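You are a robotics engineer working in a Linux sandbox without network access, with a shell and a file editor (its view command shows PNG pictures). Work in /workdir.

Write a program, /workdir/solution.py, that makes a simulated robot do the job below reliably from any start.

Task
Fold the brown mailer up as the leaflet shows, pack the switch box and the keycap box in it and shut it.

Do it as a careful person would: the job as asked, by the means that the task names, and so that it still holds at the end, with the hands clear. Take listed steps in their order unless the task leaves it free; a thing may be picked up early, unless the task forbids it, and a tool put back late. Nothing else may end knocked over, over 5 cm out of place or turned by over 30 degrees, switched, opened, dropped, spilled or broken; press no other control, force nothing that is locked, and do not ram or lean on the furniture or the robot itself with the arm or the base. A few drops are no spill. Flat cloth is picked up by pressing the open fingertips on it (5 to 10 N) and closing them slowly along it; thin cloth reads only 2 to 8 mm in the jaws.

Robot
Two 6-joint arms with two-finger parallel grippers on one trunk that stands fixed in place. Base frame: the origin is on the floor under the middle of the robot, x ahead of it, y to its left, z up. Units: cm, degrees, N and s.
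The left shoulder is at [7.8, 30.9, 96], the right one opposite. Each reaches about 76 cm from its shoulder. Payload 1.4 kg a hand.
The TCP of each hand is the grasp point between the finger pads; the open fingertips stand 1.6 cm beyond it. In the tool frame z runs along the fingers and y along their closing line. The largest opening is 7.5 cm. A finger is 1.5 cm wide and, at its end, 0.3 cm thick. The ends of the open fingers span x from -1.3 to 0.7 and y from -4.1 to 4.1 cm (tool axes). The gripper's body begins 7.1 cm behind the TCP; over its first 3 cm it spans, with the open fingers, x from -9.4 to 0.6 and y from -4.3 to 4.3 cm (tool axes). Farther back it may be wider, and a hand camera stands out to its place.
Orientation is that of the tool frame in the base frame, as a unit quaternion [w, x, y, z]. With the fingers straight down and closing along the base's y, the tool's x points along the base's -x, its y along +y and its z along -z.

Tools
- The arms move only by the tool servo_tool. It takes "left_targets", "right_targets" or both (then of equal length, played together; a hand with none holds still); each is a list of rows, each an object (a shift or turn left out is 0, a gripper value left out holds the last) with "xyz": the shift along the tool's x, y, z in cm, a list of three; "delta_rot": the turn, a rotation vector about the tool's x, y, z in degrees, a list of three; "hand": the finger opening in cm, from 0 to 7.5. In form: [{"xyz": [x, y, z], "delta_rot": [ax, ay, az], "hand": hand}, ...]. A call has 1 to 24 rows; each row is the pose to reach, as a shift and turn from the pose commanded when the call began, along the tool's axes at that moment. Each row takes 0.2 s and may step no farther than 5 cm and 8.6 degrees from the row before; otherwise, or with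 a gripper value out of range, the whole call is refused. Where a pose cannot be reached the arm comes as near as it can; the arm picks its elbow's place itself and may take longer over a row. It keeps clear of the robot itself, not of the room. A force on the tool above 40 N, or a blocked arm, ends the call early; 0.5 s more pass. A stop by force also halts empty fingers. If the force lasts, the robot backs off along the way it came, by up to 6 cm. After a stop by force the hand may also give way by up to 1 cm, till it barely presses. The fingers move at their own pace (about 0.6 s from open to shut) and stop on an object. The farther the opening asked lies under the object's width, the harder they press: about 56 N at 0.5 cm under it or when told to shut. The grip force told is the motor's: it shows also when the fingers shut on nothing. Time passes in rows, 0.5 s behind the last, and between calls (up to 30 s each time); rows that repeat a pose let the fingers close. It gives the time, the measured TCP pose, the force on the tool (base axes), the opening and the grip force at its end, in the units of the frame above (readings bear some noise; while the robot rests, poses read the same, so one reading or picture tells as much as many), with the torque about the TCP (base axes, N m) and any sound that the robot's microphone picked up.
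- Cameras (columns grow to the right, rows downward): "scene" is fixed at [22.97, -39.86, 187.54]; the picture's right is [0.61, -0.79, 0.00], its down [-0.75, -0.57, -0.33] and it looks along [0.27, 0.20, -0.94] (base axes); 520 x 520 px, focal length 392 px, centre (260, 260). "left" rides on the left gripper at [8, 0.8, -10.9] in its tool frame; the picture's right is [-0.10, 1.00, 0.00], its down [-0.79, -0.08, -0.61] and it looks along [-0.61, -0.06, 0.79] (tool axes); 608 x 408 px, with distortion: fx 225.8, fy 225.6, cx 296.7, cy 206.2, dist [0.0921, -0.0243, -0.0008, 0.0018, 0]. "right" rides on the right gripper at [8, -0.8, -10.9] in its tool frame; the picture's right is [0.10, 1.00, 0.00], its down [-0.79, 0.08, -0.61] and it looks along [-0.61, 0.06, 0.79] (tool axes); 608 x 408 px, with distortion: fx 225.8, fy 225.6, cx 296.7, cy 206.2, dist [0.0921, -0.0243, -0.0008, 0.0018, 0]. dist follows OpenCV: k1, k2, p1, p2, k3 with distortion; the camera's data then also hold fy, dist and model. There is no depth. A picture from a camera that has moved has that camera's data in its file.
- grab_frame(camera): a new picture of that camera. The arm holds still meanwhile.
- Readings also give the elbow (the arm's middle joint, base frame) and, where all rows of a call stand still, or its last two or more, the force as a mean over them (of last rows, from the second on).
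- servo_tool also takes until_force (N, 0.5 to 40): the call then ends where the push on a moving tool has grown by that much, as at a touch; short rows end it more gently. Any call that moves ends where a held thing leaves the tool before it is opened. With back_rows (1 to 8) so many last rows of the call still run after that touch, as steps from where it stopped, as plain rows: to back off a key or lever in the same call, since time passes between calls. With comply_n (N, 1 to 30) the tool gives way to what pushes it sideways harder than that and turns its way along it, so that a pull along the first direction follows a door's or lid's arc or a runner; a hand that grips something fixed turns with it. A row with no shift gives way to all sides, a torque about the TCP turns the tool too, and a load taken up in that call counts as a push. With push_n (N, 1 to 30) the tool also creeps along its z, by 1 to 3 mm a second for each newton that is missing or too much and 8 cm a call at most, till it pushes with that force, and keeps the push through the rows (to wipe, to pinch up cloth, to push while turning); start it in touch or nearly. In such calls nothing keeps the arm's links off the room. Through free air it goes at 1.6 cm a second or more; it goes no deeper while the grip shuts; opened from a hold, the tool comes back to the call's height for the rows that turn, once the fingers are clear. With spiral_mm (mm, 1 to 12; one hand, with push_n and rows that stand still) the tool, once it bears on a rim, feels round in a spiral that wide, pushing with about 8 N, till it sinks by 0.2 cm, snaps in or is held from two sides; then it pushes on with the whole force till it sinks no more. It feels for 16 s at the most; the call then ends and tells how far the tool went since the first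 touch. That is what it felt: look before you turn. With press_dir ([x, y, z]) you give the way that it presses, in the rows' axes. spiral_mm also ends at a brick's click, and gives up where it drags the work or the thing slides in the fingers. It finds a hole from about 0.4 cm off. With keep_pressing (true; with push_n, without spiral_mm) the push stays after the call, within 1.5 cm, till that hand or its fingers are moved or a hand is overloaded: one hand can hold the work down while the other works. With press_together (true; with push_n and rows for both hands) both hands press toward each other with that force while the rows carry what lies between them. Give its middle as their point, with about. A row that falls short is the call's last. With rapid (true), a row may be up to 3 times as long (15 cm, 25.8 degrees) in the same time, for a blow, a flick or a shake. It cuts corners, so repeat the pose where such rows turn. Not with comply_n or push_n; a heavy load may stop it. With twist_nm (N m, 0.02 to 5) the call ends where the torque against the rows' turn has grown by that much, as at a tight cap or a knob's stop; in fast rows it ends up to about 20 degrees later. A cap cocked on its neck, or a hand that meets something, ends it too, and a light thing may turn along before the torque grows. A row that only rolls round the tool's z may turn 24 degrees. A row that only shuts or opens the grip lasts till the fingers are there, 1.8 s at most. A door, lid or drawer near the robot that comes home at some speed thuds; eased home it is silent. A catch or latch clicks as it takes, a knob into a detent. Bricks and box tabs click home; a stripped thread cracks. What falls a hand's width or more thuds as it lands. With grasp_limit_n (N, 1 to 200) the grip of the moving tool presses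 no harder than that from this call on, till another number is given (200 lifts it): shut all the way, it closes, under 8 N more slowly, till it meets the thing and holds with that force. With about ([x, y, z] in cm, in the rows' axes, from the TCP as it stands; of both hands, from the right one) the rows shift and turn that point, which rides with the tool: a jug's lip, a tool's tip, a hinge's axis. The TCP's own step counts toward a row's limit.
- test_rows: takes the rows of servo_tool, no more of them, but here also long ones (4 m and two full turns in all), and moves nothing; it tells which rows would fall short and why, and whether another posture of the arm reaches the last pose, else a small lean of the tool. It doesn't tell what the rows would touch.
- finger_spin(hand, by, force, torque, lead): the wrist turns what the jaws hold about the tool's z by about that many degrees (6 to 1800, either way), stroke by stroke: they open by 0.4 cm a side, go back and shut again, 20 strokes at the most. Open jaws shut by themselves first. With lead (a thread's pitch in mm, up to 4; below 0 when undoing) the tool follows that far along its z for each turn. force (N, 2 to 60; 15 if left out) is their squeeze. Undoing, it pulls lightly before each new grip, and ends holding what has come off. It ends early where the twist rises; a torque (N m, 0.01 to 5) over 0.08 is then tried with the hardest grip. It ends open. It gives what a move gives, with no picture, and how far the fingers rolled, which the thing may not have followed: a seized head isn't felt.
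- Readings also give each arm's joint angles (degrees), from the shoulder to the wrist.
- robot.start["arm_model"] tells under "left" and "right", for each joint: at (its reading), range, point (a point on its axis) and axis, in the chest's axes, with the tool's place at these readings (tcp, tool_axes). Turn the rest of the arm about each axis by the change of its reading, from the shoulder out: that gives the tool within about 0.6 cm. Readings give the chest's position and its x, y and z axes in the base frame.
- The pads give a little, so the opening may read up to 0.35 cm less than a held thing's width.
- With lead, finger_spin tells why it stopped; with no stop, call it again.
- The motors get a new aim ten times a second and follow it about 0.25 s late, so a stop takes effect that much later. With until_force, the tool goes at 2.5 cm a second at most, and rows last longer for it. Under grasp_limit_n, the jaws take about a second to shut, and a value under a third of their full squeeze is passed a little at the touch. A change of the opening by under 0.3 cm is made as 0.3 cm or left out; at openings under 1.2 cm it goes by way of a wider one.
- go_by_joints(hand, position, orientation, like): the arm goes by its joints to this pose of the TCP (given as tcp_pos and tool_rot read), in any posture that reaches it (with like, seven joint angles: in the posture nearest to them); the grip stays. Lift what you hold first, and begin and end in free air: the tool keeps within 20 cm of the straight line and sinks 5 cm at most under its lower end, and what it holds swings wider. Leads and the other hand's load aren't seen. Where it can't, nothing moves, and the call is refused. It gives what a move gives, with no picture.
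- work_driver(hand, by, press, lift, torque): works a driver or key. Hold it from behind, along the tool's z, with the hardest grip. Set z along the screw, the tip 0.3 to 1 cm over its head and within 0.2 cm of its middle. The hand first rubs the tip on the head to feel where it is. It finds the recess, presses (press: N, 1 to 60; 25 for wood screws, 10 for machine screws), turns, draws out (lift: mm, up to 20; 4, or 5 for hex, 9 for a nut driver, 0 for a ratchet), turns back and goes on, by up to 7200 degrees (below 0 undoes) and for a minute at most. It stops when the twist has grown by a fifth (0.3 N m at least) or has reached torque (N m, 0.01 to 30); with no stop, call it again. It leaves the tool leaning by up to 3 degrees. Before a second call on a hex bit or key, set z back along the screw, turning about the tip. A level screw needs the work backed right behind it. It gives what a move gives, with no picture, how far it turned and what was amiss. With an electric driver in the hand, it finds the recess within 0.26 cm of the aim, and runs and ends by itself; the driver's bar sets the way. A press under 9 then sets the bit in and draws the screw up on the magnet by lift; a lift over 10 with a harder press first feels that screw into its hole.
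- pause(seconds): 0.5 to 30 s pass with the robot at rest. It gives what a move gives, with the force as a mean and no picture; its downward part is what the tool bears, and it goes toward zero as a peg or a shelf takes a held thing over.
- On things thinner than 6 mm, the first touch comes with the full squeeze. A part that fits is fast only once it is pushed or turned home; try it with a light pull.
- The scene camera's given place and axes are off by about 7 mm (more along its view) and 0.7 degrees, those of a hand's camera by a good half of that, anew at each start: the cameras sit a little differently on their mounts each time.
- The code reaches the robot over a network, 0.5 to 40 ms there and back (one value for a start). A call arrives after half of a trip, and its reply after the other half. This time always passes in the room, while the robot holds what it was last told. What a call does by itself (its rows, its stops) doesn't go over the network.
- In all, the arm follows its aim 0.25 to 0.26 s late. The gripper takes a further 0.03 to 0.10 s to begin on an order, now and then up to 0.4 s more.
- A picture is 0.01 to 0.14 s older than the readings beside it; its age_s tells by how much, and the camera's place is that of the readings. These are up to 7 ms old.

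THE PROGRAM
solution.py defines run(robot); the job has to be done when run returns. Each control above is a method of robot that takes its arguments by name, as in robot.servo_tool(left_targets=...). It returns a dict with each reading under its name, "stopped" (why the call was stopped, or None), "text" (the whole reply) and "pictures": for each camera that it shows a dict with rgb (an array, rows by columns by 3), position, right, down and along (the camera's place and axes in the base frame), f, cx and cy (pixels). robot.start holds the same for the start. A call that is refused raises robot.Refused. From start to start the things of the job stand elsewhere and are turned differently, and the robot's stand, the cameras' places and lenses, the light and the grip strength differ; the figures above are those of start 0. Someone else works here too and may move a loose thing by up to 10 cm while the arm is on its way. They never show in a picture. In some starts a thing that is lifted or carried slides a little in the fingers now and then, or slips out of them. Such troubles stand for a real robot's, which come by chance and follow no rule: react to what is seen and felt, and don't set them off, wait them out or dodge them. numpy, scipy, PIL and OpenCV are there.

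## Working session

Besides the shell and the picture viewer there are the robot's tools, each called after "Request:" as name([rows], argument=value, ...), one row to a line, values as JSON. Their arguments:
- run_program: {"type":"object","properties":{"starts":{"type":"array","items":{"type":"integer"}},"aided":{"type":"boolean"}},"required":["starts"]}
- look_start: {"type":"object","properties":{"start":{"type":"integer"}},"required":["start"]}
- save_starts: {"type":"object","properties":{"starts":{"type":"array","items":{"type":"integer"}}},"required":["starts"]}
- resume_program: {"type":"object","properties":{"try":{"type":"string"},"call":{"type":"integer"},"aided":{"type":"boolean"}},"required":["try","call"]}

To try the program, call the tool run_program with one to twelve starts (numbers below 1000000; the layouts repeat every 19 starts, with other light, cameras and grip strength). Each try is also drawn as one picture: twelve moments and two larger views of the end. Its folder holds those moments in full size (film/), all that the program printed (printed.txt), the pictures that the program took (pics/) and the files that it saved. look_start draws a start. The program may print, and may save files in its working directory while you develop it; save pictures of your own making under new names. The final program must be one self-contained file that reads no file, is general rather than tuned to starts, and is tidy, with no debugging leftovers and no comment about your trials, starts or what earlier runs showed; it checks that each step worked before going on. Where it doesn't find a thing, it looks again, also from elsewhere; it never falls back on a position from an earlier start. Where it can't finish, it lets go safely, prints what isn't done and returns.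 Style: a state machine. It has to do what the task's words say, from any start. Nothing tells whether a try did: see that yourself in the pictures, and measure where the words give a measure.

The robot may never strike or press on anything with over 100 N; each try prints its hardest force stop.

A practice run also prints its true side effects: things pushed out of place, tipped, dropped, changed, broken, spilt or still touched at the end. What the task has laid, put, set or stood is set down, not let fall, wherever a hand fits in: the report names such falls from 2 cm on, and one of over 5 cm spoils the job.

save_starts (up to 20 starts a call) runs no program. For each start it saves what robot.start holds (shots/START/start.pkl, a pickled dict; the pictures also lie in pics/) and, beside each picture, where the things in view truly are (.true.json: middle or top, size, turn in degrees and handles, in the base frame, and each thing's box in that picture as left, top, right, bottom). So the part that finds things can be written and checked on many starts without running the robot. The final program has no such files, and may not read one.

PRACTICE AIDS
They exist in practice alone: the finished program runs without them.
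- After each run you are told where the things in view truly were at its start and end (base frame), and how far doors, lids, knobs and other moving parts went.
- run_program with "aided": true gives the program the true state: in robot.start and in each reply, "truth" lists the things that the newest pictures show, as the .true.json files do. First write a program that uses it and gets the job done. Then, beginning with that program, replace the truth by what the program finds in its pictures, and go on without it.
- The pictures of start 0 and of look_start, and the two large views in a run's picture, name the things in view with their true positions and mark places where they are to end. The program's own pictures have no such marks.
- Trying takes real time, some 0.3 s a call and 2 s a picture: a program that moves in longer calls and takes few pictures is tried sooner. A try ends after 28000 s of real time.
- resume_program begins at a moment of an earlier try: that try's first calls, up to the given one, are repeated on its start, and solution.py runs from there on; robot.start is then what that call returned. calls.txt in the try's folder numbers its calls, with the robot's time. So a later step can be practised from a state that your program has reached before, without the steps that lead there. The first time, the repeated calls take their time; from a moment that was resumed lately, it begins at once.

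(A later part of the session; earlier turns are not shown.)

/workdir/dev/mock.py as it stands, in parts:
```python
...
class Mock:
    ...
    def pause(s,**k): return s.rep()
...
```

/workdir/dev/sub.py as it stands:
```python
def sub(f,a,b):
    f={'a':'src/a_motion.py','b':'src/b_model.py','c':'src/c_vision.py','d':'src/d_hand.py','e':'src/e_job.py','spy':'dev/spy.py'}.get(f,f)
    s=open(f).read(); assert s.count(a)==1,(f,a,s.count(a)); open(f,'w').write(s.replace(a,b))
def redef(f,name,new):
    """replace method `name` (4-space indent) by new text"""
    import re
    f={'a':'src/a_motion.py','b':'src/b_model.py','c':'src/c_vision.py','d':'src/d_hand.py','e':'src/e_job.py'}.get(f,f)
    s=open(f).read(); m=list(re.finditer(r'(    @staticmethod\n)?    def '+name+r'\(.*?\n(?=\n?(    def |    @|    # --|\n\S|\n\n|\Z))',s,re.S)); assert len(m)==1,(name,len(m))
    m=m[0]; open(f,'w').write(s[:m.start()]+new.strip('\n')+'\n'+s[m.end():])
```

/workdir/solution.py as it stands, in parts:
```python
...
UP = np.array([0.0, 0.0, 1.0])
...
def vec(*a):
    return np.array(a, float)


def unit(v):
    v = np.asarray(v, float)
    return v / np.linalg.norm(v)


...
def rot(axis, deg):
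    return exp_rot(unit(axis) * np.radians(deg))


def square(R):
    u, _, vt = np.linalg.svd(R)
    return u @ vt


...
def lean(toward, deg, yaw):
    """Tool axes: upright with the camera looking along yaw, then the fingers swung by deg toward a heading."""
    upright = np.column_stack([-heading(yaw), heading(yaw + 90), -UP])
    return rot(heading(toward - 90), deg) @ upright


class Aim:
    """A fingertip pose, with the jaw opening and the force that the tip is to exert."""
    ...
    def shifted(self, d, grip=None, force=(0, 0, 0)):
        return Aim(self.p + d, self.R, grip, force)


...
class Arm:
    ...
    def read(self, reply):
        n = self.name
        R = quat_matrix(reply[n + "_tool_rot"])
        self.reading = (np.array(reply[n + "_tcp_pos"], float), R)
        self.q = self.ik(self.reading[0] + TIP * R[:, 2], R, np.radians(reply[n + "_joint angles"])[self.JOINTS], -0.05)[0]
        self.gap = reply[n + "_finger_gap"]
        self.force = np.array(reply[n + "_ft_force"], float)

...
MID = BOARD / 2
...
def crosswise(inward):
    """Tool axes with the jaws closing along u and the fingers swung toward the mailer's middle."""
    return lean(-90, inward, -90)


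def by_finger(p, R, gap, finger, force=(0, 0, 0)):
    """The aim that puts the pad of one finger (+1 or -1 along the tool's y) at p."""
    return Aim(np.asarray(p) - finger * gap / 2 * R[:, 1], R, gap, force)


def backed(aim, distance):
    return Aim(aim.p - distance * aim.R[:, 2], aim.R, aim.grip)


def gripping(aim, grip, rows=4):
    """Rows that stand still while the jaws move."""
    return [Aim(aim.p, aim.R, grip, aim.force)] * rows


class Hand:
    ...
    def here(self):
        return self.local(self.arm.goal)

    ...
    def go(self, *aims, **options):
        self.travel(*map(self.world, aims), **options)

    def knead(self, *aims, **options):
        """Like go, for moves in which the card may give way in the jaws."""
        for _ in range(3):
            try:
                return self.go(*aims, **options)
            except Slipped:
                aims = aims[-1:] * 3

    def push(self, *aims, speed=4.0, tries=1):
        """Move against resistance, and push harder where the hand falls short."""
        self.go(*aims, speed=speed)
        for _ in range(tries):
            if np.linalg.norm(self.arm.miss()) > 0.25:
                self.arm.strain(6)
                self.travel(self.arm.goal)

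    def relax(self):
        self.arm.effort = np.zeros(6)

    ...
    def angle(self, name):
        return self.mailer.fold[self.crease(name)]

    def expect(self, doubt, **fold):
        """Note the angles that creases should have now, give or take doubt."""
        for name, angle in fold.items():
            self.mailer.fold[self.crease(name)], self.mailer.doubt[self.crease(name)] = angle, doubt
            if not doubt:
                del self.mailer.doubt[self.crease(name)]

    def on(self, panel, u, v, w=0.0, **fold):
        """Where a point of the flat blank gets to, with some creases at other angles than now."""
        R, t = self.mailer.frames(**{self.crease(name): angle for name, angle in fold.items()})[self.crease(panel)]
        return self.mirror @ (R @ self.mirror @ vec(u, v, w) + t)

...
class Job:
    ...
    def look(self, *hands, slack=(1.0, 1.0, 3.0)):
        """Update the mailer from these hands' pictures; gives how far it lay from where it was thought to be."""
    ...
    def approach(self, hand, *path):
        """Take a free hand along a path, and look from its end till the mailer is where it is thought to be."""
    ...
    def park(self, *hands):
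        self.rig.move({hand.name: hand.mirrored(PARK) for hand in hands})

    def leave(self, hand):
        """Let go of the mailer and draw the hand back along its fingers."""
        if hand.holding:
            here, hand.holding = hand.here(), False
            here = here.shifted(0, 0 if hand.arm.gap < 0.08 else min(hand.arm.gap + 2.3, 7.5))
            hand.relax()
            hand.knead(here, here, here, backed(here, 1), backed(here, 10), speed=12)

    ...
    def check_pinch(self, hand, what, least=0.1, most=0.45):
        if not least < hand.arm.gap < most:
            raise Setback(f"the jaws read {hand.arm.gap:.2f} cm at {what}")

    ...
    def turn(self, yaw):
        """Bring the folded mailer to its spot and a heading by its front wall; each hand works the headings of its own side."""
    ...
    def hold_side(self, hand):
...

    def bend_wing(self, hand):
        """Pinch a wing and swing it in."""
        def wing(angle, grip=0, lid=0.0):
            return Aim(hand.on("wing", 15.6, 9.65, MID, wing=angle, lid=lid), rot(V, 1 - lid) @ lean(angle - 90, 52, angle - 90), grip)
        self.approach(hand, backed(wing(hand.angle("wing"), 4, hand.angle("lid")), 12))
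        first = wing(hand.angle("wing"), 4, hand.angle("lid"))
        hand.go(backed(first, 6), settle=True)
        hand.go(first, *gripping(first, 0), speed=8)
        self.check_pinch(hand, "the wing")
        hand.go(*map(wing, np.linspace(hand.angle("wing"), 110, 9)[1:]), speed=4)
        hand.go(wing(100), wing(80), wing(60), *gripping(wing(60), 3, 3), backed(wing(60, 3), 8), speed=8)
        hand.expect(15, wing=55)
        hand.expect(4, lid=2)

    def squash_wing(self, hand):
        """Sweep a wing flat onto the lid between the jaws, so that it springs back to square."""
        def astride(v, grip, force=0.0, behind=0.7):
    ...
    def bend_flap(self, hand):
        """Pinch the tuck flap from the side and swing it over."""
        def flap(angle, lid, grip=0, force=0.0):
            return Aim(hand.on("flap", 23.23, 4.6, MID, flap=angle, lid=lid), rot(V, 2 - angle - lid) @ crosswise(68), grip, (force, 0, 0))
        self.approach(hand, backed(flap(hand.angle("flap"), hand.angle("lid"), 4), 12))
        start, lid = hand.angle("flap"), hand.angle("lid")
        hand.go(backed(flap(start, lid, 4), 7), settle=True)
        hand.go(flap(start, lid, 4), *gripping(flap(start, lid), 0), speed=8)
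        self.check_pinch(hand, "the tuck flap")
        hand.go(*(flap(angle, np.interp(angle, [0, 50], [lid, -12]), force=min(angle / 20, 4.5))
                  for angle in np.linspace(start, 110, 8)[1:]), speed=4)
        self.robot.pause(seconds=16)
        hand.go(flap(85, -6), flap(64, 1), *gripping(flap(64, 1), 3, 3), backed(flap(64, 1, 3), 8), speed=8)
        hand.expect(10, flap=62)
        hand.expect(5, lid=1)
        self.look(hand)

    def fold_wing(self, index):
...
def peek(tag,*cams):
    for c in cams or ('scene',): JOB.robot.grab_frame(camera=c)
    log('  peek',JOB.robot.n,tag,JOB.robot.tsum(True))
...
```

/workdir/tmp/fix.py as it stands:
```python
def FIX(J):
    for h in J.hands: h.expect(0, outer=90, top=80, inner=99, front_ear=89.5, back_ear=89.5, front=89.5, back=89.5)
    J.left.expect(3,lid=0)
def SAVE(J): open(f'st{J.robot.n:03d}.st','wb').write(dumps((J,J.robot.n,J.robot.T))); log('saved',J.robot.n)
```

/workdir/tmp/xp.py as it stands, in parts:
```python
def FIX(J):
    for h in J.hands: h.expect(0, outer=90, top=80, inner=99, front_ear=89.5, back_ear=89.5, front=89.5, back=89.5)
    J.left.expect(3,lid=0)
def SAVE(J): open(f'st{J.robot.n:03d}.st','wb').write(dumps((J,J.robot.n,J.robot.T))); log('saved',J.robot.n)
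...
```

```bash
cd /workdir && python3 - <<'E'
exec(open('dev/sub.py').read())
redef('e','bend_wing','''
    def hold_lid(self, hand):
        """Pinch the lid from the side, across its flat wing, and keep it upright."""
        def at(v, grip, lid):
            return Aim(hand.on("lid", 13.7, v, MID, lid=lid), rot(V, -lid) @ crosswise(70), grip)
        self.approach(hand, at(19, 5, 0).shifted(3 * UP, 5))
        lid = hand.angle("lid")
        hand.go(at(13.5, 5, lid), settle=True)
        hand.holding = True
        hand.go(at(6.3, 5, lid), *gripping(at(6.3, 0, lid), 0), at(6.3, 0, 0), speed=8)
        self.check_pinch(hand, "the lid")
        hand.expect(2, lid=0)
''')
redef('e','squash_wing','''
    def squash(self, hand, name, dwell):
        """Sweep a wing or the flap round with one finger and press it flat on the lid, so that it springs back to square."""
        spot, inward, beside = ((24.6, 3), 58, vec(0, 7, 2)) if name == "flap" else ((15.2, 11.05), 78, vec(0, 7, 2))
        R = crosswise(inward)

        def sweep(angle, force=0.0):
            p, ahead = (hand.on(name, *spot, -0.6, lid=0, **{name: a}) for a in (angle, angle + 1))
            return by_finger(p, R, 4.6, -1, force * unit(ahead - p))

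        def astride(grip, behind):
            return by_finger(hand.on(name, *spot, MID, lid=0, **{name: 180}) + behind * U, R, grip, 1)
        self.approach(hand, sweep(hand.angle(name) - 25).shifted(beside, 4.6))
        first = min(hand.angle(name) + hand.angle("lid") * (name == "flap"), 90) - 25
        hand.go(sweep(first), settle=True)
        hand.go(*(sweep(angle, np.clip(angle / 30, 0, 2.5)) for angle in np.linspace(first, 135, 11)[1:]), speed=5)
        hand.go(*(astride(grip, 0.3) for grip in (3, 2, 1, 0, 0, 0, 0)))
        self.check_pinch(hand, f"the lid and its {name}", 0.35, 1.0)
        self.robot.pause(seconds=dwell)
        hand.knead(*(astride(grip, 0.6) for grip in (1.5, 3, 4.5, 6, 7, 7)))
        hand.go(astride(7, 0.6).shifted(9 * UP if name == "flap" else 9 * V + UP), speed=12)
        hand.expect(8, **{name: 98})
        self.look(hand)
''')
E
cat tmp/fix.py - > tmp/xp.py <<'E'
def XP(J):
    FIX(J); J.turn(0); J.park(J.right); J.hold_lid(J.left); SAVE(J)
    J.squash(J.right,'flap',20); peek('flap','scene'); SAVE(J)
    J.squash(J.right,'wing',3); peek('wing','scene'); J.leave(J.left); J.park(J.left)
    J.hold_side(J.right); J.squash(J.left,'wing',3); J.leave(J.right); peek('end','scene'); SAVE(J)
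E
dev/mk 1 "" runs/070_start14/st354.st tmp/xp.py; sed -i 's/^CHEAT=/PEEK=1;CHEAT=/' solution.py
```

```text
(no output)
```

Request:
resume_program(try="070_start14", call=354, aided=true)

```text
start 14: the program ran to its end; ended at 609 s after 33 calls; force stops 0; side effects: mailer lid is still touched; mailer left dust is still touched; picture: runs/076_start14/film.png
truly, at the start (base frame, cm): brown mailer middle [36.1, 0.4, 74.1], turned -77.0 degrees; switch box middle [42.2, 24.4, 74.8], turned -14.0 degrees; brown mailer inside top [36.5, 0.5, 74.3], turned -77.0 degrees; keycap box middle [35.9, -25.5, 74.8], turned -23.0 degrees; brown mailer right front ear middle [30.9, -11.9, 74.1], turned to -0.0 degrees (shut 90.0, open 0.0); brown mailer left inner wall middle [31.9, 18.0, 74.1], turned to -0.0 degrees (shut 90.0, open 0.0); brown mailer left wall top middle [32.6, 15.0, 74.1], turned to -0.0 degrees (shut 90.0, open 0.0); brown mailer left outer wall middle [33.4, 11.8, 74.1], turned to -0.0 degrees (shut 90.0, open 0.0); brown mailer right outer wall middle [38.8, -11.0, 74.1], turned to -0.0 degrees (shut 90.0, open 0.0); brown mailer left back ear middle [41.3, 12.7, 74.1], turned to 0.0 degrees (shut 90.0, open 0.0); brown mailer right wall top middle [39.6, -14.2, 74.1], turned to -0.0 degrees (shut 90.0, open 0.0); brown mailer right inner wall middle [40.3, -17.2, 74.1], turned to -0.0 degrees (shut 90.0, open 0.0); brown mailer front wall middle [28.3, -1.5, 74.1], turned to 0.0 degrees (shut 90.0, open 0.0); brown mailer left front ear middle [25.9, 9.0, 74.1], turned to -0.0 degrees (shut 90.0, open 0.0); brown mailer left lid wing middle [49.3, 13.7, 74.1], turned to 0.0 degrees (shut 90.0, open 0.0); brown mailer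 right back ear middle [46.3, -8.2, 74.1], turned to 0.0 degrees (shut 90.0, open 0.0)
truly, at the end (base frame, cm): brown mailer middle [47.0, 0.0, 74.2], turned -94.0 degrees; switch box middle [47.0, 0.1, 75.2], turned -94.0 degrees; brown mailer inside top [47.4, 0.0, 74.3], turned -94.0 degrees; keycap box middle [47.1, -0.5, 76.9], turned 86.0 degrees; brown mailer left lid wing middle [52.5, 9.5, 85.0], turned to 3.7 degrees (shut 90.0, open 0.0); brown mailer lid middle [52.0, -0.3, 84.9], turned to 0.3 degrees (shut 90.0, open 0.0); brown mailer left wall top middle [47.6, 8.5, 80.0], turned to 78.9 degrees (shut 90.0, open 0.0); brown mailer right lid wing middle [51.3, -10.1, 85.0], turned to 0.9 degrees (shut 90.0, open 0.0); brown mailer tuck flap middle [51.3, -0.3, 92.4], turned to 11.9 degrees (shut 90.0, open 0.0); brown mailer left inner wall middle [47.6, 8.1, 77.3], turned to 100.3 degrees (shut 90.0, open 0.0); brown mailer left outer wall middle [47.6, 8.8, 77.1], turned to 89.6 degrees (shut 90.0, open 0.0); brown mailer back wall middle [52.1, -0.3, 77.1], turned to 90.9 degrees (shut 90.0, open 0.0); brown mailer right wall top middle [46.5, -8.5, 80.0], turned to 80.2 degrees (shut 90.0, open 0.0); brown mailer right inner wall middle [46.5, -8.1, 77.3], turned to 99.0 degrees (shut 90.0, open 0.0); brown mailer right outer wall middle [46.4, -8.8, 77.1], turned to 89.6 degrees (shut 90.0, open 0.0); brown mailer front wall middle [41.9, 0.4, 77.0], turned to 90.0 degrees (shut 90.0, open 0.0)
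truly, parts that move: brown mailer right front ear turns from 90 (shut) to 0 (open) degrees: -0 at the start, -0 to -0 on the way, -0 at the end; brown mailer left inner wall turns from 90 (shut) to 0 (open) degrees: -0 at the start, -0 to 100.3 on the way, 100.3 at the end; brown mailer left wall top turns from 90 (shut) to 0 (open) degrees: -0 at the start, -0 to 79 on the way, 78.9 at the end; brown mailer left outer wall turns from 90 (shut) to 0 (open) degrees: -0 at the start, -0 to 89.6 on the way, 89.6 at the end; brown mailer right outer wall turns from 90 (shut) to 0 (open) degrees: -0 at the start, -0 to 89.6 on the way, 89.6 at the end; brown mailer left back ear turns from 90 (shut) to 0 (open) degrees: 0 at the start, 0 to 89.5 on the way, 89.5 at the end; brown mailer right wall top turns from 90 (shut) to 0 (open) degrees: -0 at the start, -0 to 80.2 on the way, 80.2 at the end; brown mailer right inner wall turns from 90 (shut) to 0 (open) degrees: -0 at the start, -0 to 99 on the way, 99 at the end
```

```bash
cd /workdir && dev/lg 1 'look|FAIL|END|call|saved'; dev/tr 'turn:|carry:'
```

```text
#### runs/076_start14
  look 358 r q0.99 d-0.1,0.0,-0.7| look 370 l q0.94 d0.1,0.8,-0.8 w+6/1|saved 375| look 378 r q0.86 d0.1,0.7,-2.1 w+6/-1
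FAIL 384 Setback the jaws read 0.00 cm at the lid and its flap [] M47.0,0.0,-4 B=91 T=12 F=90 fe+=90 i+=100 i-=99 o+=90 o-=90 w+=4|
355 park:887   l(-33.7,16.5,22.2) e(0.1,0.2,0.2) g7.49 M47.7,0.0,-43 B=89 F=90 i-=99 o-=90 t+=79 t-=80
356 approach:879   r(-5.1,7.2,11.3) e(0.1,-0.0,0.0) g2.59 M47.7,0.0,-43 fe+=89 i+=100 o+=90
365 leave:895   r(-5.1,7.6,12.3) e(0.0,-0.1,0.1) g2.54 M47.4,-0.1,0
367 park:887   r(-13.2,34.9,21.8) e(-0.2,-0.1,-0.2) g7.49 M47.4,-0.1,0
368 approach:879   l(5.3,19.2,11.7) e(0.1,0.2,-0.0) g4.99 M47.4,-0.1,0
371 hold_lid:1407   l(5.0,13.5,8.4) e(-0.2,-0.0,-0.3) g4.99 M47.4,-0.1,0
372 hold_lid:1407   l(5.7,13.6,9.1) e(0.5,0.1,0.4) g4.99 M47.4,-0.1,0
373 hold_lid:1407   l(5.0,13.4,8.6) e(-0.2,-0.1,-0.1) g4.99 M47.4,-0.1,0
374 hold_lid:1407   l(5.4,13.5,8.7) e(0.2,0.0,0.0) g4.99 M47.4,-0.1,0
375 hold_lid:1409   l(5.1,6.2,8.6) e(-0.1,-0.1,-0.1) g0.24 M47.4,-0.1,0
376 approach:879   r(9.8,10.0,21.2) e(-0.0,0.0,0.2) g4.61 M47.4,-0.1,0
379 squash:1426   r(9.8,2.9,18.1) e(0.0,-0.1,-0.8) g4.61 M47.4,-0.1,0
380 squash:1426   r(9.5,2.9,18.9) e(-0.3,-0.1,-0.1) g4.61 M47.4,-0.1,0
381 squash:1426   r(10.2,2.9,19.8) e(0.4,-0.1,0.9) g4.61 M47.4,-0.1,0
382 squash:1426   r(9.7,3.1,19.0) e(-0.1,0.1,0.1) g4.61 M47.4,-0.1,0
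383 squash:1427   r(7.3,3.2,16.2) e(2.8,0.2,2.4) g4.56 M47.1,0.1,-5 T=27 w+=4
384 squash:1428   r(6.4,3.4,12.7) e(0.8,0.4,0.5) g0.00 M47.0,0.0,-4 T=12
```

```bash
cd /workdir && cat tmp/fix.py - > tmp/xp.py <<'E'
def XP(J):
    hand=J.right; name='flap'; spot=(24.9,3); R=crosswise(58)
    def sweep(angle, force=0.0):
        p, ahead = (hand.on(name, *spot, -0.6, lid=0, **{name: a}) for a in (angle, angle + 1))
        return by_finger(p, R, 4.9, -1, force * unit(ahead - p))
    def astride(grip, behind):
        return by_finger(hand.on(name, 24.2,3, MID, lid=0, **{name: 180}) + behind * U, R, grip, 1)
    J.approach(hand, sweep(-25).shifted(vec(0,7,2), 4.9))
    hand.go(sweep(-25))
    for a in (0,15,30,45,60,75,90,105,120,135):
        hand.go(sweep(a,2 if a==0 else 3.5),speed=4); peek('s')
    for k,dwell in enumerate((15,30)):
        hand.go(*(astride(grip, 0.3) for grip in (3, 2, 1, 0, 0, 0, 0))); peek('sq')
        if hand.arm.gap<.2: return
        if dwell: J.robot.pause(seconds=dwell)
        hand.knead(*(astride(grip, 0.6) for grip in (1.5, 3, 4.5, 6, 7, 7))); peek(f'open{dwell}')
        if k<1: hand.go(astride(7,.6).shifted(4*UP,7),sweep(80),sweep(112,2),sweep(135,2),speed=5)
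    hand.go(astride(7,.6).shifted(8*UP,7)); J.robot.pause(seconds=30); peek('later','scene','right')
    SAVE(J)
E
dev/mk 1 "" runs/076_start14/st375.st tmp/xp.py; sed -i 's/^CHEAT=/PEEK=1;CHEAT=/' solution.py
```

```text
(no output)
```

Request:
resume_program(try="076_start14", call=375, aided=true)

```text
start 14: the program ran to its end; ended at 612 s after 26 calls; force stops 0; side effects: mailer lid is still touched; mailer left dust is still touched; mailer right dust is still touched; picture: runs/077_start14/film.png
truly, at the start (base frame, cm): brown mailer middle [36.1, 0.4, 74.1], turned -77.0 degrees; switch box middle [42.2, 24.4, 74.8], turned -14.0 degrees; brown mailer inside top [36.5, 0.5, 74.3], turned -77.0 degrees; keycap box middle [35.9, -25.5, 74.8], turned -23.0 degrees; brown mailer right front ear middle [30.9, -11.9, 74.1], turned to -0.0 degrees (shut 90.0, open 0.0); brown mailer left inner wall middle [31.9, 18.0, 74.1], turned to -0.0 degrees (shut 90.0, open 0.0); brown mailer left wall top middle [32.6, 15.0, 74.1], turned to -0.0 degrees (shut 90.0, open 0.0); brown mailer left outer wall middle [33.4, 11.8, 74.1], turned to -0.0 degrees (shut 90.0, open 0.0); brown mailer right outer wall middle [38.8, -11.0, 74.1], turned to -0.0 degrees (shut 90.0, open 0.0); brown mailer left back ear middle [41.3, 12.7, 74.1], turned to 0.0 degrees (shut 90.0, open 0.0); brown mailer right wall top middle [39.6, -14.2, 74.1], turned to -0.0 degrees (shut 90.0, open 0.0); brown mailer right inner wall middle [40.3, -17.2, 74.1], turned to -0.0 degrees (shut 90.0, open 0.0); brown mailer front wall middle [28.3, -1.5, 74.1], turned to 0.0 degrees (shut 90.0, open 0.0); brown mailer left front ear middle [25.9, 9.0, 74.1], turned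 to -0.0 degrees (shut 90.0, open 0.0); brown mailer left lid wing middle [49.3, 13.7, 74.1], turned to 0.0 degrees (shut 90.0, open 0.0); brown mailer right back ear middle [46.3, -8.2, 74.1], turned to 0.0 degrees (shut 90.0, open 0.0)
truly, at the end (base frame, cm): brown mailer middle [47.2, -0.1, 74.2], turned -93.0 degrees; switch box middle [47.1, -0.1, 75.1], turned -93.0 degrees; brown mailer inside top [47.6, -0.1, 74.3], turned -93.0 degrees; keycap box middle [47.2, -0.7, 76.8], turned 88.0 degrees; brown mailer left lid wing middle [52.6, 9.4, 85.0], turned to 3.0 degrees (shut 90.0, open 0.0); brown mailer lid middle [52.1, -0.4, 84.9], turned to 0.6 degrees (shut 90.0, open 0.0); brown mailer left wall top middle [47.7, 8.4, 80.0], turned to 79.0 degrees (shut 90.0, open 0.0); brown mailer right lid wing middle [51.5, -10.2, 85.0], turned to 0.9 degrees (shut 90.0, open 0.0); brown mailer tuck flap middle [51.4, -0.4, 92.4], turned to 10.2 degrees (shut 90.0, open 0.0); brown mailer left inner wall middle [47.7, 8.0, 77.3], turned to 100.2 degrees (shut 90.0, open 0.0); brown mailer left outer wall middle [47.7, 8.7, 77.1], turned to 89.6 degrees (shut 90.0, open 0.0); brown mailer left front ear middle [44.8, 8.6, 76.9], turned to 89.5 degrees (shut 90.0, open 0.0); brown mailer back wall middle [52.3, -0.4, 77.1], turned to 91.0 degrees (shut 90.0, open 0.0); brown mailer right wall top middle [46.7, -8.6, 80.0], turned to 80.2 degrees (shut 90.0, open 0.0); brown mailer right inner wall middle [46.7, -8.2, 77.2], turned to 99.0 degrees (shut 90.0, open 0.0); brown mailer right outer wall middle [46.7, -8.9, 77.1], turned to 89.6 degrees (shut 90.0, open 0.0)
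truly, parts that move: brown mailer right front ear turns from 90 (shut) to 0 (open) degrees: -0 at the start, -0 to -0 on the way, -0 at the end; brown mailer left inner wall turns from 90 (shut) to 0 (open) degrees: -0 at the start, -0 to 100.2 on the way, 100.2 at the end; brown mailer left wall top turns from 90 (shut) to 0 (open) degrees: -0 at the start, -0 to 79 on the way, 79 at the end; brown mailer left outer wall turns from 90 (shut) to 0 (open) degrees: -0 at the start, -0 to 89.6 on the way, 89.6 at the end; brown mailer right outer wall turns from 90 (shut) to 0 (open) degrees: -0 at the start, -0 to 89.6 on the way, 89.6 at the end; brown mailer left back ear turns from 90 (shut) to 0 (open) degrees: 0 at the start, 0 to 89.5 on the way, 89.5 at the end; brown mailer right wall top turns from 90 (shut) to 0 (open) degrees: -0 at the start, -0 to 80.2 on the way, 80.2 at the end; brown mailer right inner wall turns from 90 (shut) to 0 (open) degrees: -0 at the start, -0 to 99 on the way, 99 at the end
```

```bash
cd /workdir && dev/lg 1 'look|FAIL|END|call|saved'; dev/tr 'turn:|carry:'
```

```text
#### runs/077_start14
  look 378 r q0.86 d0.4,1.0,-2.9! w+6/-1
END 401 M47.2,-0.1,-3 B=91 T=10 fe+=90 i+=100 i-=99 o+=90 o-=90 w+=3 swi 47.1,-0.1,75.1 key 47.2,-0.7,76.8|
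376 approach:879   r(10.2,10.0,21.6) e(0.1,-0.0,0.5) g4.90 M47.4,-0.1,0 B=90 be+=90 F=90 fe+=90 i+=100 o+=90 t+=79 t-=80
378 look:861 grab  M47.4,-0.1,0 i-=99 o-=90
379    r(10.0,2.9,18.7) e(-0.2,-0.1,-0.5) g4.90 M47.4,-0.1,0
380    r(8.1,2.8,20.7) e(-0.5,-0.2,0.8) g4.90 M47.3,-0.1,-1 T=3
382    r(6.7,2.8,20.4) e(-0.8,-0.2,0.5) g4.87 M47.1,0.1,-3 T=9 w+=3
384    r(6.2,2.9,20.4) e(-0.2,-0.1,0.6) g4.87 M47.1,0.1,-4 T=11
386    r(5.9,2.9,20.3) e(0.4,-0.1,1.1) g4.87 M47.1,0.1,-4 T=13
388    r(5.6,2.9,20.2) e(0.9,-0.1,1.6) g4.87 M47.1,0.1,-4 T=16 L=2
390    r(5.6,3.0,19.5) e(1.5,-0.0,1.8) g4.87 M47.1,0.1,-4 T=20
392    r(5.7,3.0,18.8) e(1.9,0.0,2.1) g4.85 M47.1,0.0,-5 T=24
394    r(6.1,3.1,17.8) e(2.3,0.1,2.2) g4.85 M47.1,0.0,-5 T=26
396    r(6.6,3.4,16.4) e(2.7,0.4,1.8) g4.85 M47.2,0.1,-5
398    r(7.5,3.8,14.8) e(3.1,0.8,1.1) g4.87 M47.0,0.1,-6 T=13
400    r(6.1,3.5,12.7) e(0.5,0.5,0.0) g0.00 M47.2,-0.1,-3 T=10 w+=3
```

```bash
cd /workdir && cat tmp/fix.py - > tmp/xp.py <<'E'
def XP(J):
    hand=J.right; name='flap'; spot=(24.9,3); R=crosswise(58)
    def flap(angle, grip=0):
        return Aim(hand.on("flap", 23.43, 4.6, MID, flap=angle), rot(V, -angle) @ crosswise(72), grip)
    J.approach(hand, backed(flap(0, 4), 12))
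    hand.go(backed(flap(0, 4), 6), settle=True)
    hand.go(flap(0, 4), *gripping(flap(0), 0), speed=8)
    for a in (30,60,90,110): hand.go(flap(a-15),flap(a),speed=4); peek('p')
    J.robot.pause(seconds=5)
    hand.go(flap(85), flap(58), *gripping(flap(58), 3, 3), backed(flap(58, 3), 8), speed=8); hand.expect(8,flap=56); peek('rel'); SAVE(J)
    def sweep(angle, force=0.0):
        p, ahead = (hand.on(name, *spot, -0.6, lid=0, **{name: a}) for a in (angle, angle + 1))
        return by_finger(p, R, 4.9, -1, force * unit(ahead - p))
    def astride(grip, behind):
        return by_finger(hand.on(name, 24.2,3, MID, lid=0, **{name: 180}) + behind * U, R, grip, 1)
    a=sweep(58).shifted(2.5*UP,4.9)
    J.approach(hand, a.shifted(vec(0,7,1), 4.9))
    hand.go(a,settle=True)
    for a,f in ((60,1),(75,3),(90,4.5),(105,5.5),(120,5.5),(135,5.5)):
        hand.push(sweep(a,f),speed=4); peek('s')
    for k,dwell in enumerate((15,30)):
        hand.go(*(astride(grip, 0.3) for grip in (3, 2, 1, 0, 0, 0, 0))); hand.relax(); hand.go(astride(0,.3)); peek('sq')
        if hand.arm.gap<.2: return
        if dwell: J.robot.pause(seconds=dwell)
        hand.knead(*(astride(grip, 0.6) for grip in (1.5, 3, 4.5, 6, 7, 7))); peek(f'open{dwell}')
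        if k<1: hand.go(astride(7,.6).shifted(4*UP,7),sweep(80),sweep(112,3),sweep(135,4),speed=5)
    hand.go(astride(7,.6).shifted(8*UP,7)); J.robot.pause(seconds=30); peek('later','scene','right')
    SAVE(J)
E
dev/mk 1 "" runs/076_start14/st375.st tmp/xp.py; sed -i 's/^CHEAT=/PEEK=1;CHEAT=/' solution.py
```

```text
(no output)
```

Request:
resume_program(try="076_start14", call=375, aided=true)

```text
start 14: the program ran to its end; ended at 727 s after 62 calls; force stops 0; side effects: mailer lid is still touched; mailer left dust is still touched; picture: runs/078_start14/film.png
truly, at the start (base frame, cm): brown mailer middle [36.1, 0.4, 74.1], turned -77.0 degrees; switch box middle [42.2, 24.4, 74.8], turned -14.0 degrees; brown mailer inside top [36.5, 0.5, 74.3], turned -77.0 degrees; keycap box middle [35.9, -25.5, 74.8], turned -23.0 degrees; brown mailer right front ear middle [30.9, -11.9, 74.1], turned to -0.0 degrees (shut 90.0, open 0.0); brown mailer left inner wall middle [31.9, 18.0, 74.1], turned to -0.0 degrees (shut 90.0, open 0.0); brown mailer left wall top middle [32.6, 15.0, 74.1], turned to -0.0 degrees (shut 90.0, open 0.0); brown mailer left outer wall middle [33.4, 11.8, 74.1], turned to -0.0 degrees (shut 90.0, open 0.0); brown mailer right outer wall middle [38.8, -11.0, 74.1], turned to -0.0 degrees (shut 90.0, open 0.0); brown mailer left back ear middle [41.3, 12.7, 74.1], turned to 0.0 degrees (shut 90.0, open 0.0); brown mailer right wall top middle [39.6, -14.2, 74.1], turned to -0.0 degrees (shut 90.0, open 0.0); brown mailer right inner wall middle [40.3, -17.2, 74.1], turned to -0.0 degrees (shut 90.0, open 0.0); brown mailer front wall middle [28.3, -1.5, 74.1], turned to 0.0 degrees (shut 90.0, open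 0.0); brown mailer left front ear middle [25.9, 9.0, 74.1], turned to -0.0 degrees (shut 90.0, open 0.0); brown mailer left lid wing middle [49.3, 13.7, 74.1], turned to 0.0 degrees (shut 90.0, open 0.0); brown mailer right back ear middle [46.3, -8.2, 74.1], turned to 0.0 degrees (shut 90.0, open 0.0)
truly, at the end (base frame, cm): brown mailer middle [47.7, 0.0, 74.2], turned -90.0 degrees; switch box middle [47.8, 0.2, 75.2], turned -91.0 degrees; brown mailer inside top [48.1, 0.0, 74.4], turned -90.0 degrees; keycap box middle [47.9, -0.4, 77.0], turned 90.0 degrees; brown mailer left lid wing middle [52.8, 9.8, 85.0], turned to 0.2 degrees (shut 90.0, open 0.0); brown mailer left wall top middle [47.8, 8.5, 80.1], turned to 78.9 degrees (shut 90.0, open 0.0); brown mailer left back ear middle [50.7, 8.5, 77.0], turned to 89.5 degrees (shut 90.0, open 0.0); brown mailer tuck flap middle [50.2, 0.1, 89.4], turned to 104.2 degrees (shut 90.0, open 0.0); brown mailer left inner wall middle [47.8, 8.1, 77.3], turned to 100.2 degrees (shut 90.0, open 0.0); brown mailer left outer wall middle [47.8, 8.8, 77.1], turned to 89.6 degrees (shut 90.0, open 0.0); brown mailer lid middle [52.8, 0.0, 85.1], turned to 0.8 degrees (shut 90.0, open 0.0); brown mailer left front ear middle [44.9, 8.5, 76.9], turned to 89.5 degrees (shut 90.0, open 0.0); brown mailer back wall middle [52.9, 0.0, 77.2], turned to 90.0 degrees (shut 90.0, open 0.0); brown mailer right lid wing middle [52.7, -9.8, 85.2], turned to 0.8 degrees (shut 90.0, open 0.0); brown mailer front wall middle [42.6, 0.0, 77.1], turned to 90.0 degrees (shut 90.0, open 0.0); brown mailer right wall top middle [47.7, -8.5, 80.2], turned to 80.2 degrees (shut 90.0, open 0.0)
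truly, parts that move: brown mailer right front ear turns from 90 (shut) to 0 (open) degrees: -0 at the start, -0 to -0 on the way, -0 at the end; brown mailer left inner wall turns from 90 (shut) to 0 (open) degrees: -0 at the start, -0 to 100.2 on the way, 100.2 at the end; brown mailer left wall top turns from 90 (shut) to 0 (open) degrees: -0 at the start, -0 to 79 on the way, 78.9 at the end; brown mailer left outer wall turns from 90 (shut) to 0 (open) degrees: -0 at the start, -0 to 89.6 on the way, 89.6 at the end; brown mailer right outer wall turns from 90 (shut) to 0 (open) degrees: -0 at the start, -0 to 89.6 on the way, 89.6 at the end; brown mailer left back ear turns from 90 (shut) to 0 (open) degrees: 0 at the start, 0 to 89.5 on the way, 89.5 at the end; brown mailer right wall top turns from 90 (shut) to 0 (open) degrees: -0 at the start, -0 to 80.2 on the way, 80.2 at the end; brown mailer right inner wall turns from 90 (shut) to 0 (open) degrees: -0 at the start, -0 to -0 on the way, -0 at the end
```

```bash
cd /workdir && dev/lg 1 'look|FAIL|END|call|saved'; dev/tr 'turn:|carry:'
```

```text
#### runs/078_start14
  look 378 r q0.77 d-0.1,0.6,-1.0 w+6/-1|saved 392| look 395 r q0.91 d-0.3,0.7,-3.0 w+6/-1 T55/61|saved 437
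END 437 M47.7,0.0,0 t1 B=90 be+=90 T=104 F=90 fe+=90 i+=100 o+=90 swi 47.8,0.2,75.2 key 47.9,-0.4,77.0|
376 approach:879   r(5.2,16.0,22.0) e(-0.1,-0.0,-0.2) g4.01 M47.4,-0.1,0 B=90 F=90 i+=100 o+=90 o-=90 t+=79 t-=80
378 look:861 grab  M47.4,-0.1,0 fe+=90
379    r(5.3,10.2,20.3) e(-0.0,-0.1,0.1) g4.01 M47.4,-0.1,0
380    r(5.2,4.5,18.2) e(-0.1,-0.1,-0.2) g0.22 M47.4,-0.1,0
381    r(3.9,4.6,18.1) e(-0.2,0.0,0.0) g0.22 M47.5,-0.1,-1 T=27
383    r(3.2,4.6,17.1) e(0.0,0.0,-0.1) g0.22 M47.5,-0.2,-1 T=57
385    r(2.9,4.6,16.2) e(0.1,0.0,0.2) g0.22 M47.7,-0.2,0 T=86
387    r(3.5,4.5,16.4) e(0.6,-0.1,1.3) g0.24 M48.1,-1.2,2 t5 T=106 w+=-4
388  grab  M48.1,-1.2,2 t5
389  paus  M48.0,-1.2,2 t5
390  grab  M48.0,-1.2,2 t5
391    r(1.1,12.2,18.6) e(0.0,-0.0,0.0) g3.02 M47.6,-0.7,0 t2 T=61 w+=-1
392  grab  M47.6,-0.7,0 t2
393 approach:879   r(4.9,9.9,22.3) e(0.1,-0.1,0.1) g4.92 M47.6,-0.6,0 t2
395 look:861 grab  M47.6,-0.6,0 t2
396    r(4.6,2.7,20.6) e(-0.2,-0.3,-0.6) g4.92 M47.6,-0.6,0 t2
397    r(4.4,2.9,20.9) e(-0.4,-0.1,-0.3) g4.92 M47.6,-0.6,0 t2
398    r(4.9,3.1,21.2) e(0.1,0.1,0.0) g4.92 M47.6,-0.6,0 t2
399    r(5.3,2.9,21.8) e(0.5,-0.1,0.6) g4.92 M47.6,-0.6,0 t2
400    r(4.4,2.9,18.4) e(-0.3,-0.1,-0.2) g4.92 M47.5,-0.6,0 t2 T=69
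401    r(4.6,2.9,18.3) e(-0.1,-0.1,-0.3) g4.92 M47.5,-0.6,0 t2
402  grab  M47.5,-0.6,0 t2
403    r(3.3,3.3,17.1) e(-0.8,0.3,-0.6) g4.92 M47.5,-0.6,0 t2 T=89
404    r(3.5,3.2,17.1) e(-0.6,0.2,-0.6) g4.92 M47.5,-0.6,0 t2
405  grab  M47.5,-0.6,0 t2
406    r(3.5,3.3,16.1) e(-0.3,0.3,-0.6) g4.92 M47.5,-0.6,0 t1 T=102
407    r(3.5,3.2,16.2) e(-0.3,0.2,-0.5) g4.92 M47.5,-0.6,0 t1
408  grab  M47.5,-0.6,0 t1
409    r(3.9,3.2,15.0) e(0.2,0.2,-0.7) g4.92 M47.6,-0.6,0 t1 T=116
410    r(3.8,3.2,14.9) e(0.1,0.2,-0.7) g4.92 M47.6,-0.6,0 t1
411  grab  M47.6,-0.6,0 t1
412    r(4.4,3.4,14.4) e(0.5,0.4,-0.2) g4.94 M47.7,-0.6,0 t1 T=126
413    r(4.4,3.2,14.3) e(0.4,0.2,-0.3) g4.92 M47.7,-0.6,0 t1
414  grab  M47.7,-0.6,0 t1
415    r(5.3,3.4,13.8) e(0.9,0.4,0.2) g4.94 M47.9,-0.6,2 t1 T=136
416    r(5.2,3.2,13.8) e(0.9,0.2,0.1) g4.94 M47.9,-0.6,2 t1 w+=-3
417  grab  M47.9,-0.6,2 t1
418    r(5.0,2.5,13.8) e(-0.6,-0.5,1.1) g0.62 M47.5,-0.2,-2 t1 T=172 w+=2
419    r(5.2,2.8,13.5) e(-0.4,-0.2,0.9) g0.62 M47.6,-0.1,-2 t1
420  grab  M47.6,-0.1,-2 t1
421  paus  M47.6,-0.1,-1 t1
422  grab  M47.6,-0.1,-1 t1
423    r(2.4,2.9,12.8) e(0.1,-0.1,0.2) g7.01 M47.8,-0.2,0 t1 T=104 w+=-0
424  grab  M47.8,-0.2,0 t1
425    r(4.9,3.5,12.7) e(0.5,0.5,-1.0) g4.92 M47.7,-0.1,-1 t1 T=143
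426    r(5.1,3.3,12.4) e(-0.5,0.3,-0.3) g0.79 M47.5,0.0,-2 t1 T=172 w+=2
427    r(5.1,3.3,12.4) e(-0.5,0.3,-0.3) g0.79 M47.5,0.0,-2 t1
428  grab  M47.5,0.0,-2 t1
429  paus  M47.7,0.1,-1 t1
430  grab  M47.7,0.1,-1 t1
431    r(2.3,2.9,12.7) e(-0.0,-0.1,0.0) g7.01 M47.9,0.0,0 T=104 w+=-0
433    r(2.4,2.8,20.8) e(0.1,-0.2,0.1) g7.01 M47.8,0.0,0 t1
434  paus  M47.7,0.0,0 t1
435  grab  M47.7,0.0,0 t1
436  grab  M47.7,0.0,0 t1
437  grab  M47.7,0.0,0 t1 be+=90
```

```bash
cd /workdir && cat tmp/fix.py - > tmp/xp.py <<'E'
def XP(J):
    J.right.expect(3,flap=104); J.right.go(J.right.here().shifted(vec(2,12,0)))
    J.squash(J.right,'wing',8); peek('wing','scene'); J.leave(J.left); J.park(J.left)
    J.hold_side(J.right); J.squash(J.left,'wing',8); J.leave(J.right); peek('end','scene'); SAVE(J)
E
dev/mk 1 "" runs/078_start14/st437.st tmp/xp.py; sed -i 's/^CHEAT=/PEEK=1;CHEAT=/' solution.py
```

```text
(no output)
```

Request:
resume_program(try="078_start14", call=437, aided=true)

```text
start 14: the program ran to its end; ended at 738 s after 11 calls; force stops 0; side effects: mailer lid is still touched; mailer left dust is still touched; mailer right dust is still touched; picture: runs/079_start14/film.png
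truly, at the start (base frame, cm): brown mailer middle [36.1, 0.4, 74.1], turned -77.0 degrees; switch box middle [42.2, 24.4, 74.8], turned -14.0 degrees; brown mailer inside top [36.5, 0.5, 74.3], turned -77.0 degrees; keycap box middle [35.9, -25.5, 74.8], turned -23.0 degrees; brown mailer right front ear middle [30.9, -11.9, 74.1], turned to -0.0 degrees (shut 90.0, open 0.0); brown mailer left inner wall middle [31.9, 18.0, 74.1], turned to -0.0 degrees (shut 90.0, open 0.0); brown mailer left wall top middle [32.6, 15.0, 74.1], turned to -0.0 degrees (shut 90.0, open 0.0); brown mailer left outer wall middle [33.4, 11.8, 74.1], turned to -0.0 degrees (shut 90.0, open 0.0); brown mailer right outer wall middle [38.8, -11.0, 74.1], turned to -0.0 degrees (shut 90.0, open 0.0); brown mailer left back ear middle [41.3, 12.7, 74.1], turned to 0.0 degrees (shut 90.0, open 0.0); brown mailer right wall top middle [39.6, -14.2, 74.1], turned to -0.0 degrees (shut 90.0, open 0.0); brown mailer right inner wall middle [40.3, -17.2, 74.1], turned to -0.0 degrees (shut 90.0, open 0.0); brown mailer front wall middle [28.3, -1.5, 74.1], turned to 0.0 degrees (shut 90.0, open 0.0); brown mailer left front ear middle [25.9, 9.0, 74.1], turned to -0.0 degrees (shut 90.0, open 0.0); brown mailer left lid wing middle [49.3, 13.7, 74.1], turned to 0.0 degrees (shut 90.0, open 0.0); brown mailer right back ear middle [46.3, -8.2, 74.1], turned to 0.0 degrees (shut 90.0, open 0.0)
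truly, at the end (base frame, cm): brown mailer middle [47.0, 0.3, 74.2], turned -92.0 degrees; switch box middle [47.4, 0.1, 75.2], turned -88.0 degrees; brown mailer inside top [47.4, 0.3, 74.3], turned -92.0 degrees; keycap box middle [47.7, -0.5, 76.9], turned 93.0 degrees; brown mailer left lid wing middle [52.4, 9.9, 85.0], turned to 2.8 degrees (shut 90.0, open 0.0); brown mailer right lid wing middle [51.6, -9.7, 85.1], turned to 2.4 degrees (shut 90.0, open 0.0); brown mailer left wall top middle [47.4, 8.8, 80.0], turned to 78.9 degrees (shut 90.0, open 0.0); brown mailer lid middle [52.1, 0.1, 85.0], turned to 0.3 degrees (shut 90.0, open 0.0); brown mailer left inner wall middle [47.3, 8.4, 77.3], turned to 100.2 degrees (shut 90.0, open 0.0); brown mailer left outer wall middle [47.4, 9.1, 77.1], turned to 89.6 degrees (shut 90.0, open 0.0); brown mailer right wall top middle [46.7, -8.2, 80.1], turned to 80.2 degrees (shut 90.0, open 0.0); brown mailer tuck flap middle [49.6, 0.2, 89.3], turned to 104.2 degrees (shut 90.0, open 0.0); brown mailer back wall middle [52.2, 0.1, 77.1], turned to 90.0 degrees (shut 90.0, open 0.0); brown mailer right outer wall middle [46.7, -8.6, 77.2], turned to 89.6 degrees (shut 90.0, open 0.0); brown mailer front wall middle [41.9, 0.5, 77.1], turned to 90.0 degrees (shut 90.0, open 0.0); orange t-shirt middle [88.7, -2.9, 78.4], its own corners (two of the hem, then the upper outer ends) [[79.3, -3.7, 74.3], [89.7, -1.1, 74.2], [80.6, -15.8, 75.2], [81.8, 3.0, 74.1]], the middle of its top edge [99.7, -6.1, 74.5], 12% lying open
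truly, parts that move: brown mailer right front ear turns from 90 (shut) to 0 (open) degrees: -0 at the start, -0 to -0 on the way, -0 at the end; brown mailer left inner wall turns from 90 (shut) to 0 (open) degrees: -0 at the start, -0 to 100.2 on the way, 100.2 at the end; brown mailer left wall top turns from 90 (shut) to 0 (open) degrees: -0 at the start, -0 to 79 on the way, 78.9 at the end; brown mailer left outer wall turns from 90 (shut) to 0 (open) degrees: -0 at the start, -0 to 89.6 on the way, 89.6 at the end; brown mailer right outer wall turns from 90 (shut) to 0 (open) degrees: -0 at the start, -0 to 89.6 on the way, 89.6 at the end; brown mailer left back ear turns from 90 (shut) to 0 (open) degrees: 0 at the start, 0 to 89.5 on the way, 89.5 at the end; brown mailer right wall top turns from 90 (shut) to 0 (open) degrees: -0 at the start, -0 to 80.2 on the way, 80.2 at the end; brown mailer right inner wall turns from 90 (shut) to 0 (open) degrees: -0 at the start, -0 to -0 on the way, -0 at the end
```

```bash
cd /workdir && dev/lg 1 'look|FAIL|END|call|saved'; dev/tr 'turn:|carry:'
```

```text
#### runs/079_start14
  look 441 r q1.00 d0.2,-0.7,-1.1 w+6/0
FAIL 445 Setback the jaws read 0.00 cm at the lid and its wing [] M47.0,0.3,-2 B=90 T=104 F=90 i+=100 o+=90 o-=90 w+=3 w-=2|
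438    r(4.3,15.0,20.4) e(-0.0,0.0,-0.3) g7.01 M47.7,0.0,0 t1 B=90 be+=90 T=104 F=90 fe+=90 i+=100 o+=90 t+=79 t-=80
439 approach:879   r(9.7,17.4,12.1) e(0.1,-0.0,-0.1) g4.61 M47.7,0.0,0 t1
441 look:861 grab  M47.7,0.0,0 t1 o-=90
442 squash:1426   r(9.9,10.2,10.1) e(0.3,-0.2,-0.1) g4.61 M47.7,0.0,0 t1
443 squash:1426   r(9.5,10.4,10.1) e(-0.1,-0.0,-0.1) g4.61 M47.7,0.0,0 t1
444 squash:1427   r(6.2,6.3,11.0) e(1.5,0.3,0.8) g4.58 M46.6,0.5,-6 t1 w+=7 w-=13
445 squash:1428   r(6.2,5.1,10.3) e(0.6,0.7,0.1) g0.00 M47.0,0.3,-2 w+=3 w-=2
```

```bash
cd /workdir && python3 - <<'E'
exec(open('dev/sub.py').read())
redef('e','hold_lid','''
    def bend_wing(self, hand):
        """Pinch a wing and swing it in."""
        def wing(angle, grip=0, lid=0.0):
            return Aim(hand.on("wing", 15.6, 9.65, MID, wing=angle, lid=lid), rot(V, 1 - lid) @ lean(angle - 90, 52, angle - 90), grip)
        self.approach(hand, backed(wing(hand.angle("wing"), 4, hand.angle("lid")), 12))
        first = wing(hand.angle("wing"), 4, hand.angle("lid"))
        hand.go(backed(first, 6), settle=True)
        hand.go(first, *gripping(first, 0), speed=8)
        self.check_pinch(hand, "the wing")
        hand.go(*map(wing, np.linspace(hand.angle("wing"), 110, 9)[1:]), speed=4)
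        self.robot.pause(seconds=8)
        hand.go(wing(100), wing(80), wing(62), *gripping(wing(62), 3, 3), backed(wing(62, 3), 8), speed=8)
        hand.expect(8, wing=60)
        hand.expect(3, lid=1)
''')
redef('e','squash','''
    def squash(self, hand, name):
        """Sweep a bent wing or flap round with one finger and press it flat on the lid, so that it springs back to square."""
        flap = name == "flap"
        spot, R, away = ((24.9, 3), crosswise(58), UP) if flap else ((16.4, 11.25), crosswise(65), V)

        def sweep(angle, lid, force=0.0):
            p, ahead = (hand.on(name, *spot, -0.6, lid=lid, **{name: a}) for a in (angle, angle + 1))
            return by_finger(p, R, 5, -1, force * unit(ahead - p))

        def astride(grip, behind):
            return by_finger(hand.on(name, *spot, MID, lid=0, **{name: 180}) + behind * U + 0.7 * away, R, grip, 1)
        self.approach(hand, sweep(hand.angle(name), hand.angle("lid")).shifted(2.5 * away + vec(0, 6, 2), 5))
        start, lid = hand.angle(name), hand.angle("lid")
        hand.go(sweep(start, lid).shifted(2.5 * away), settle=True)
        hand.go(sweep(start, lid), *(sweep(angle, lid + flap * np.interp(angle, [start, 80, 95, 135], [0, 6, 5, 0]), min((angle - start) / 8, 3.5))
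                                     for angle in np.linspace(start, 135, 8)[1:]), speed=4)
        hand.go(*(astride(grip, 0.3) for grip in (3, 2, 1, 0, 0, 0, 0)))
        self.check_pinch(hand, f"the lid and its {name}", 0.35, 1.0)
        self.robot.pause(seconds=15 if flap else 3)
        hand.knead(*(astride(grip, 0.6) for grip in (1.5, 3, 4.5, 6, 7, 7)))
        hand.go(astride(7, 0.6).shifted(7 * away), astride(7, 0.6).shifted(7 * away + vec(0, 6, 3)), speed=12)
        hand.expect(5, **{name: 104 if flap else 96})
        self.look(hand)
''')
sub('e','np.linspace(start, 110, 8)','np.linspace(start, 104, 8)')
sub('e','''        hand.expect(10, flap=62)
        hand.expect(5, lid=1)
        self.look(hand)
''','''        hand.expect(6, flap=60)
        hand.expect(3, lid=1)
''')
sub('e','self.robot.pause(seconds=16)','self.robot.pause(seconds=12)')
E
cat tmp/fix.py - > tmp/xp.py <<'E'
def XP(J):
    FIX(J); J.turn(0); J.park(J.left); J.hold_side(J.right); h=J.left
    J.bend_wing(h); J.squash(h,'wing'); J.leave(J.right); J.park(J.right); J.hold_side(J.left); h=J.right
    J.bend_wing(h); J.squash(h,'wing'); J.bend_flap(h); SAVE(J); J.squash(h,'flap'); J.leave(J.left); peek('end','scene'); SAVE(J)
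E
dev/mk 1 "" runs/070_start14/st354.st tmp/xp.py; sed -i 's/^CHEAT=/PEEK=1;CHEAT=/' solution.py
```

```text
(no output)
```

Request:
resume_program(try="070_start14", call=354, aided=true)

```text
start 14: the program ran to its end; ended at 733 s after 94 calls; force stops 0; side effects: mailer left side is still touched; mailer left inner is still touched; mailer lid is still touched; picture: runs/080_start14/film.png
truly, at the start (base frame, cm): brown mailer middle [36.1, 0.4, 74.1], turned -77.0 degrees; switch box middle [42.2, 24.4, 74.8], turned -14.0 degrees; brown mailer inside top [36.5, 0.5, 74.3], turned -77.0 degrees; keycap box middle [35.9, -25.5, 74.8], turned -23.0 degrees; brown mailer right front ear middle [30.9, -11.9, 74.1], turned to -0.0 degrees (shut 90.0, open 0.0); brown mailer left inner wall middle [31.9, 18.0, 74.1], turned to -0.0 degrees (shut 90.0, open 0.0); brown mailer left wall top middle [32.6, 15.0, 74.1], turned to -0.0 degrees (shut 90.0, open 0.0); brown mailer left outer wall middle [33.4, 11.8, 74.1], turned to -0.0 degrees (shut 90.0, open 0.0); brown mailer right outer wall middle [38.8, -11.0, 74.1], turned to -0.0 degrees (shut 90.0, open 0.0); brown mailer left back ear middle [41.3, 12.7, 74.1], turned to 0.0 degrees (shut 90.0, open 0.0); brown mailer right wall top middle [39.6, -14.2, 74.1], turned to -0.0 degrees (shut 90.0, open 0.0); brown mailer right inner wall middle [40.3, -17.2, 74.1], turned to -0.0 degrees (shut 90.0, open 0.0); brown mailer front wall middle [28.3, -1.5, 74.1], turned to 0.0 degrees (shut 90.0, open 0.0); brown mailer left front ear middle [25.9, 9.0, 74.1], turned to -0.0 degrees (shut 90.0, open 0.0); brown mailer left lid wing middle [49.3, 13.7, 74.1], turned to 0.0 degrees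 (shut 90.0, open 0.0); brown mailer right back ear middle [46.3, -8.2, 74.1], turned to 0.0 degrees (shut 90.0, open 0.0)
truly, at the end (base frame, cm): brown mailer middle [47.7, 0.4, 74.1], turned -92.0 degrees; switch box middle [47.8, 0.8, 75.1], turned -93.0 degrees; brown mailer inside top [48.1, 0.4, 74.3], turned -92.0 degrees; keycap box middle [47.9, 0.2, 76.8], turned 88.0 degrees; brown mailer left front ear middle [45.0, 9.0, 76.9], turned to 89.5 degrees (shut 90.0, open 0.0); brown mailer left wall top middle [47.9, 8.9, 80.0], turned to 76.5 degrees (shut 90.0, open 0.0); brown mailer left outer wall middle [47.9, 9.2, 77.1], turned to 90.0 degrees (shut 90.0, open 0.0); brown mailer lid middle [52.1, 0.3, 84.9], turned to 6.0 degrees (shut 90.0, open 0.0); brown mailer right lid wing middle [49.8, -7.0, 84.7], turned to 99.5 degrees (shut 90.0, open 0.0); brown mailer tuck flap middle [49.1, 0.3, 90.6], turned to 64.3 degrees (shut 90.0, open 0.0); brown mailer left lid wing middle [50.2, 7.7, 84.7], turned to 99.4 degrees (shut 90.0, open 0.0); brown mailer front wall middle [42.5, 0.5, 77.0], turned to 89.8 degrees (shut 90.0, open 0.0); brown mailer right wall top middle [47.5, -8.1, 80.0], turned to 79.4 degrees (shut 90.0, open 0.0); brown mailer back wall middle [52.8, 0.2, 77.1], turned to 91.1 degrees (shut 90.0, open 0.0); brown mailer right inner wall middle [47.5, -7.8, 77.3], turned to 99.7 degrees (shut 90.0, open 0.0); brown mailer right outer wall middle [47.4, -8.5, 77.1], turned to 89.6 degrees (shut 90.0, open 0.0)
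truly, parts that move: brown mailer right front ear turns from 90 (shut) to 0 (open) degrees: -0 at the start, -0 to 89.5 on the way, 89.4 at the end; brown mailer left inner wall turns from 90 (shut) to 0 (open) degrees: -0 at the start, -0 to 103.8 on the way, 103.8 at the end; brown mailer left wall top turns from 90 (shut) to 0 (open) degrees: -0 at the start, -0 to 79 on the way, 76.5 at the end; brown mailer left outer wall turns from 90 (shut) to 0 (open) degrees: -0 at the start, -0 to 90.3 on the way, 90 at the end; brown mailer right outer wall turns from 90 (shut) to 0 (open) degrees: -0 at the start, -0 to 90 on the way, 89.6 at the end; brown mailer left back ear turns from 90 (shut) to 0 (open) degrees: 0 at the start, 0 to 89.5 on the way, 89.5 at the end; brown mailer right wall top turns from 90 (shut) to 0 (open) degrees: -0 at the start, -0 to 80.4 on the way, 79.4 at the end; brown mailer right inner wall turns from 90 (shut) to 0 (open) degrees: -0 at the start, -0 to 100.3 on the way, 99.7 at the end
```

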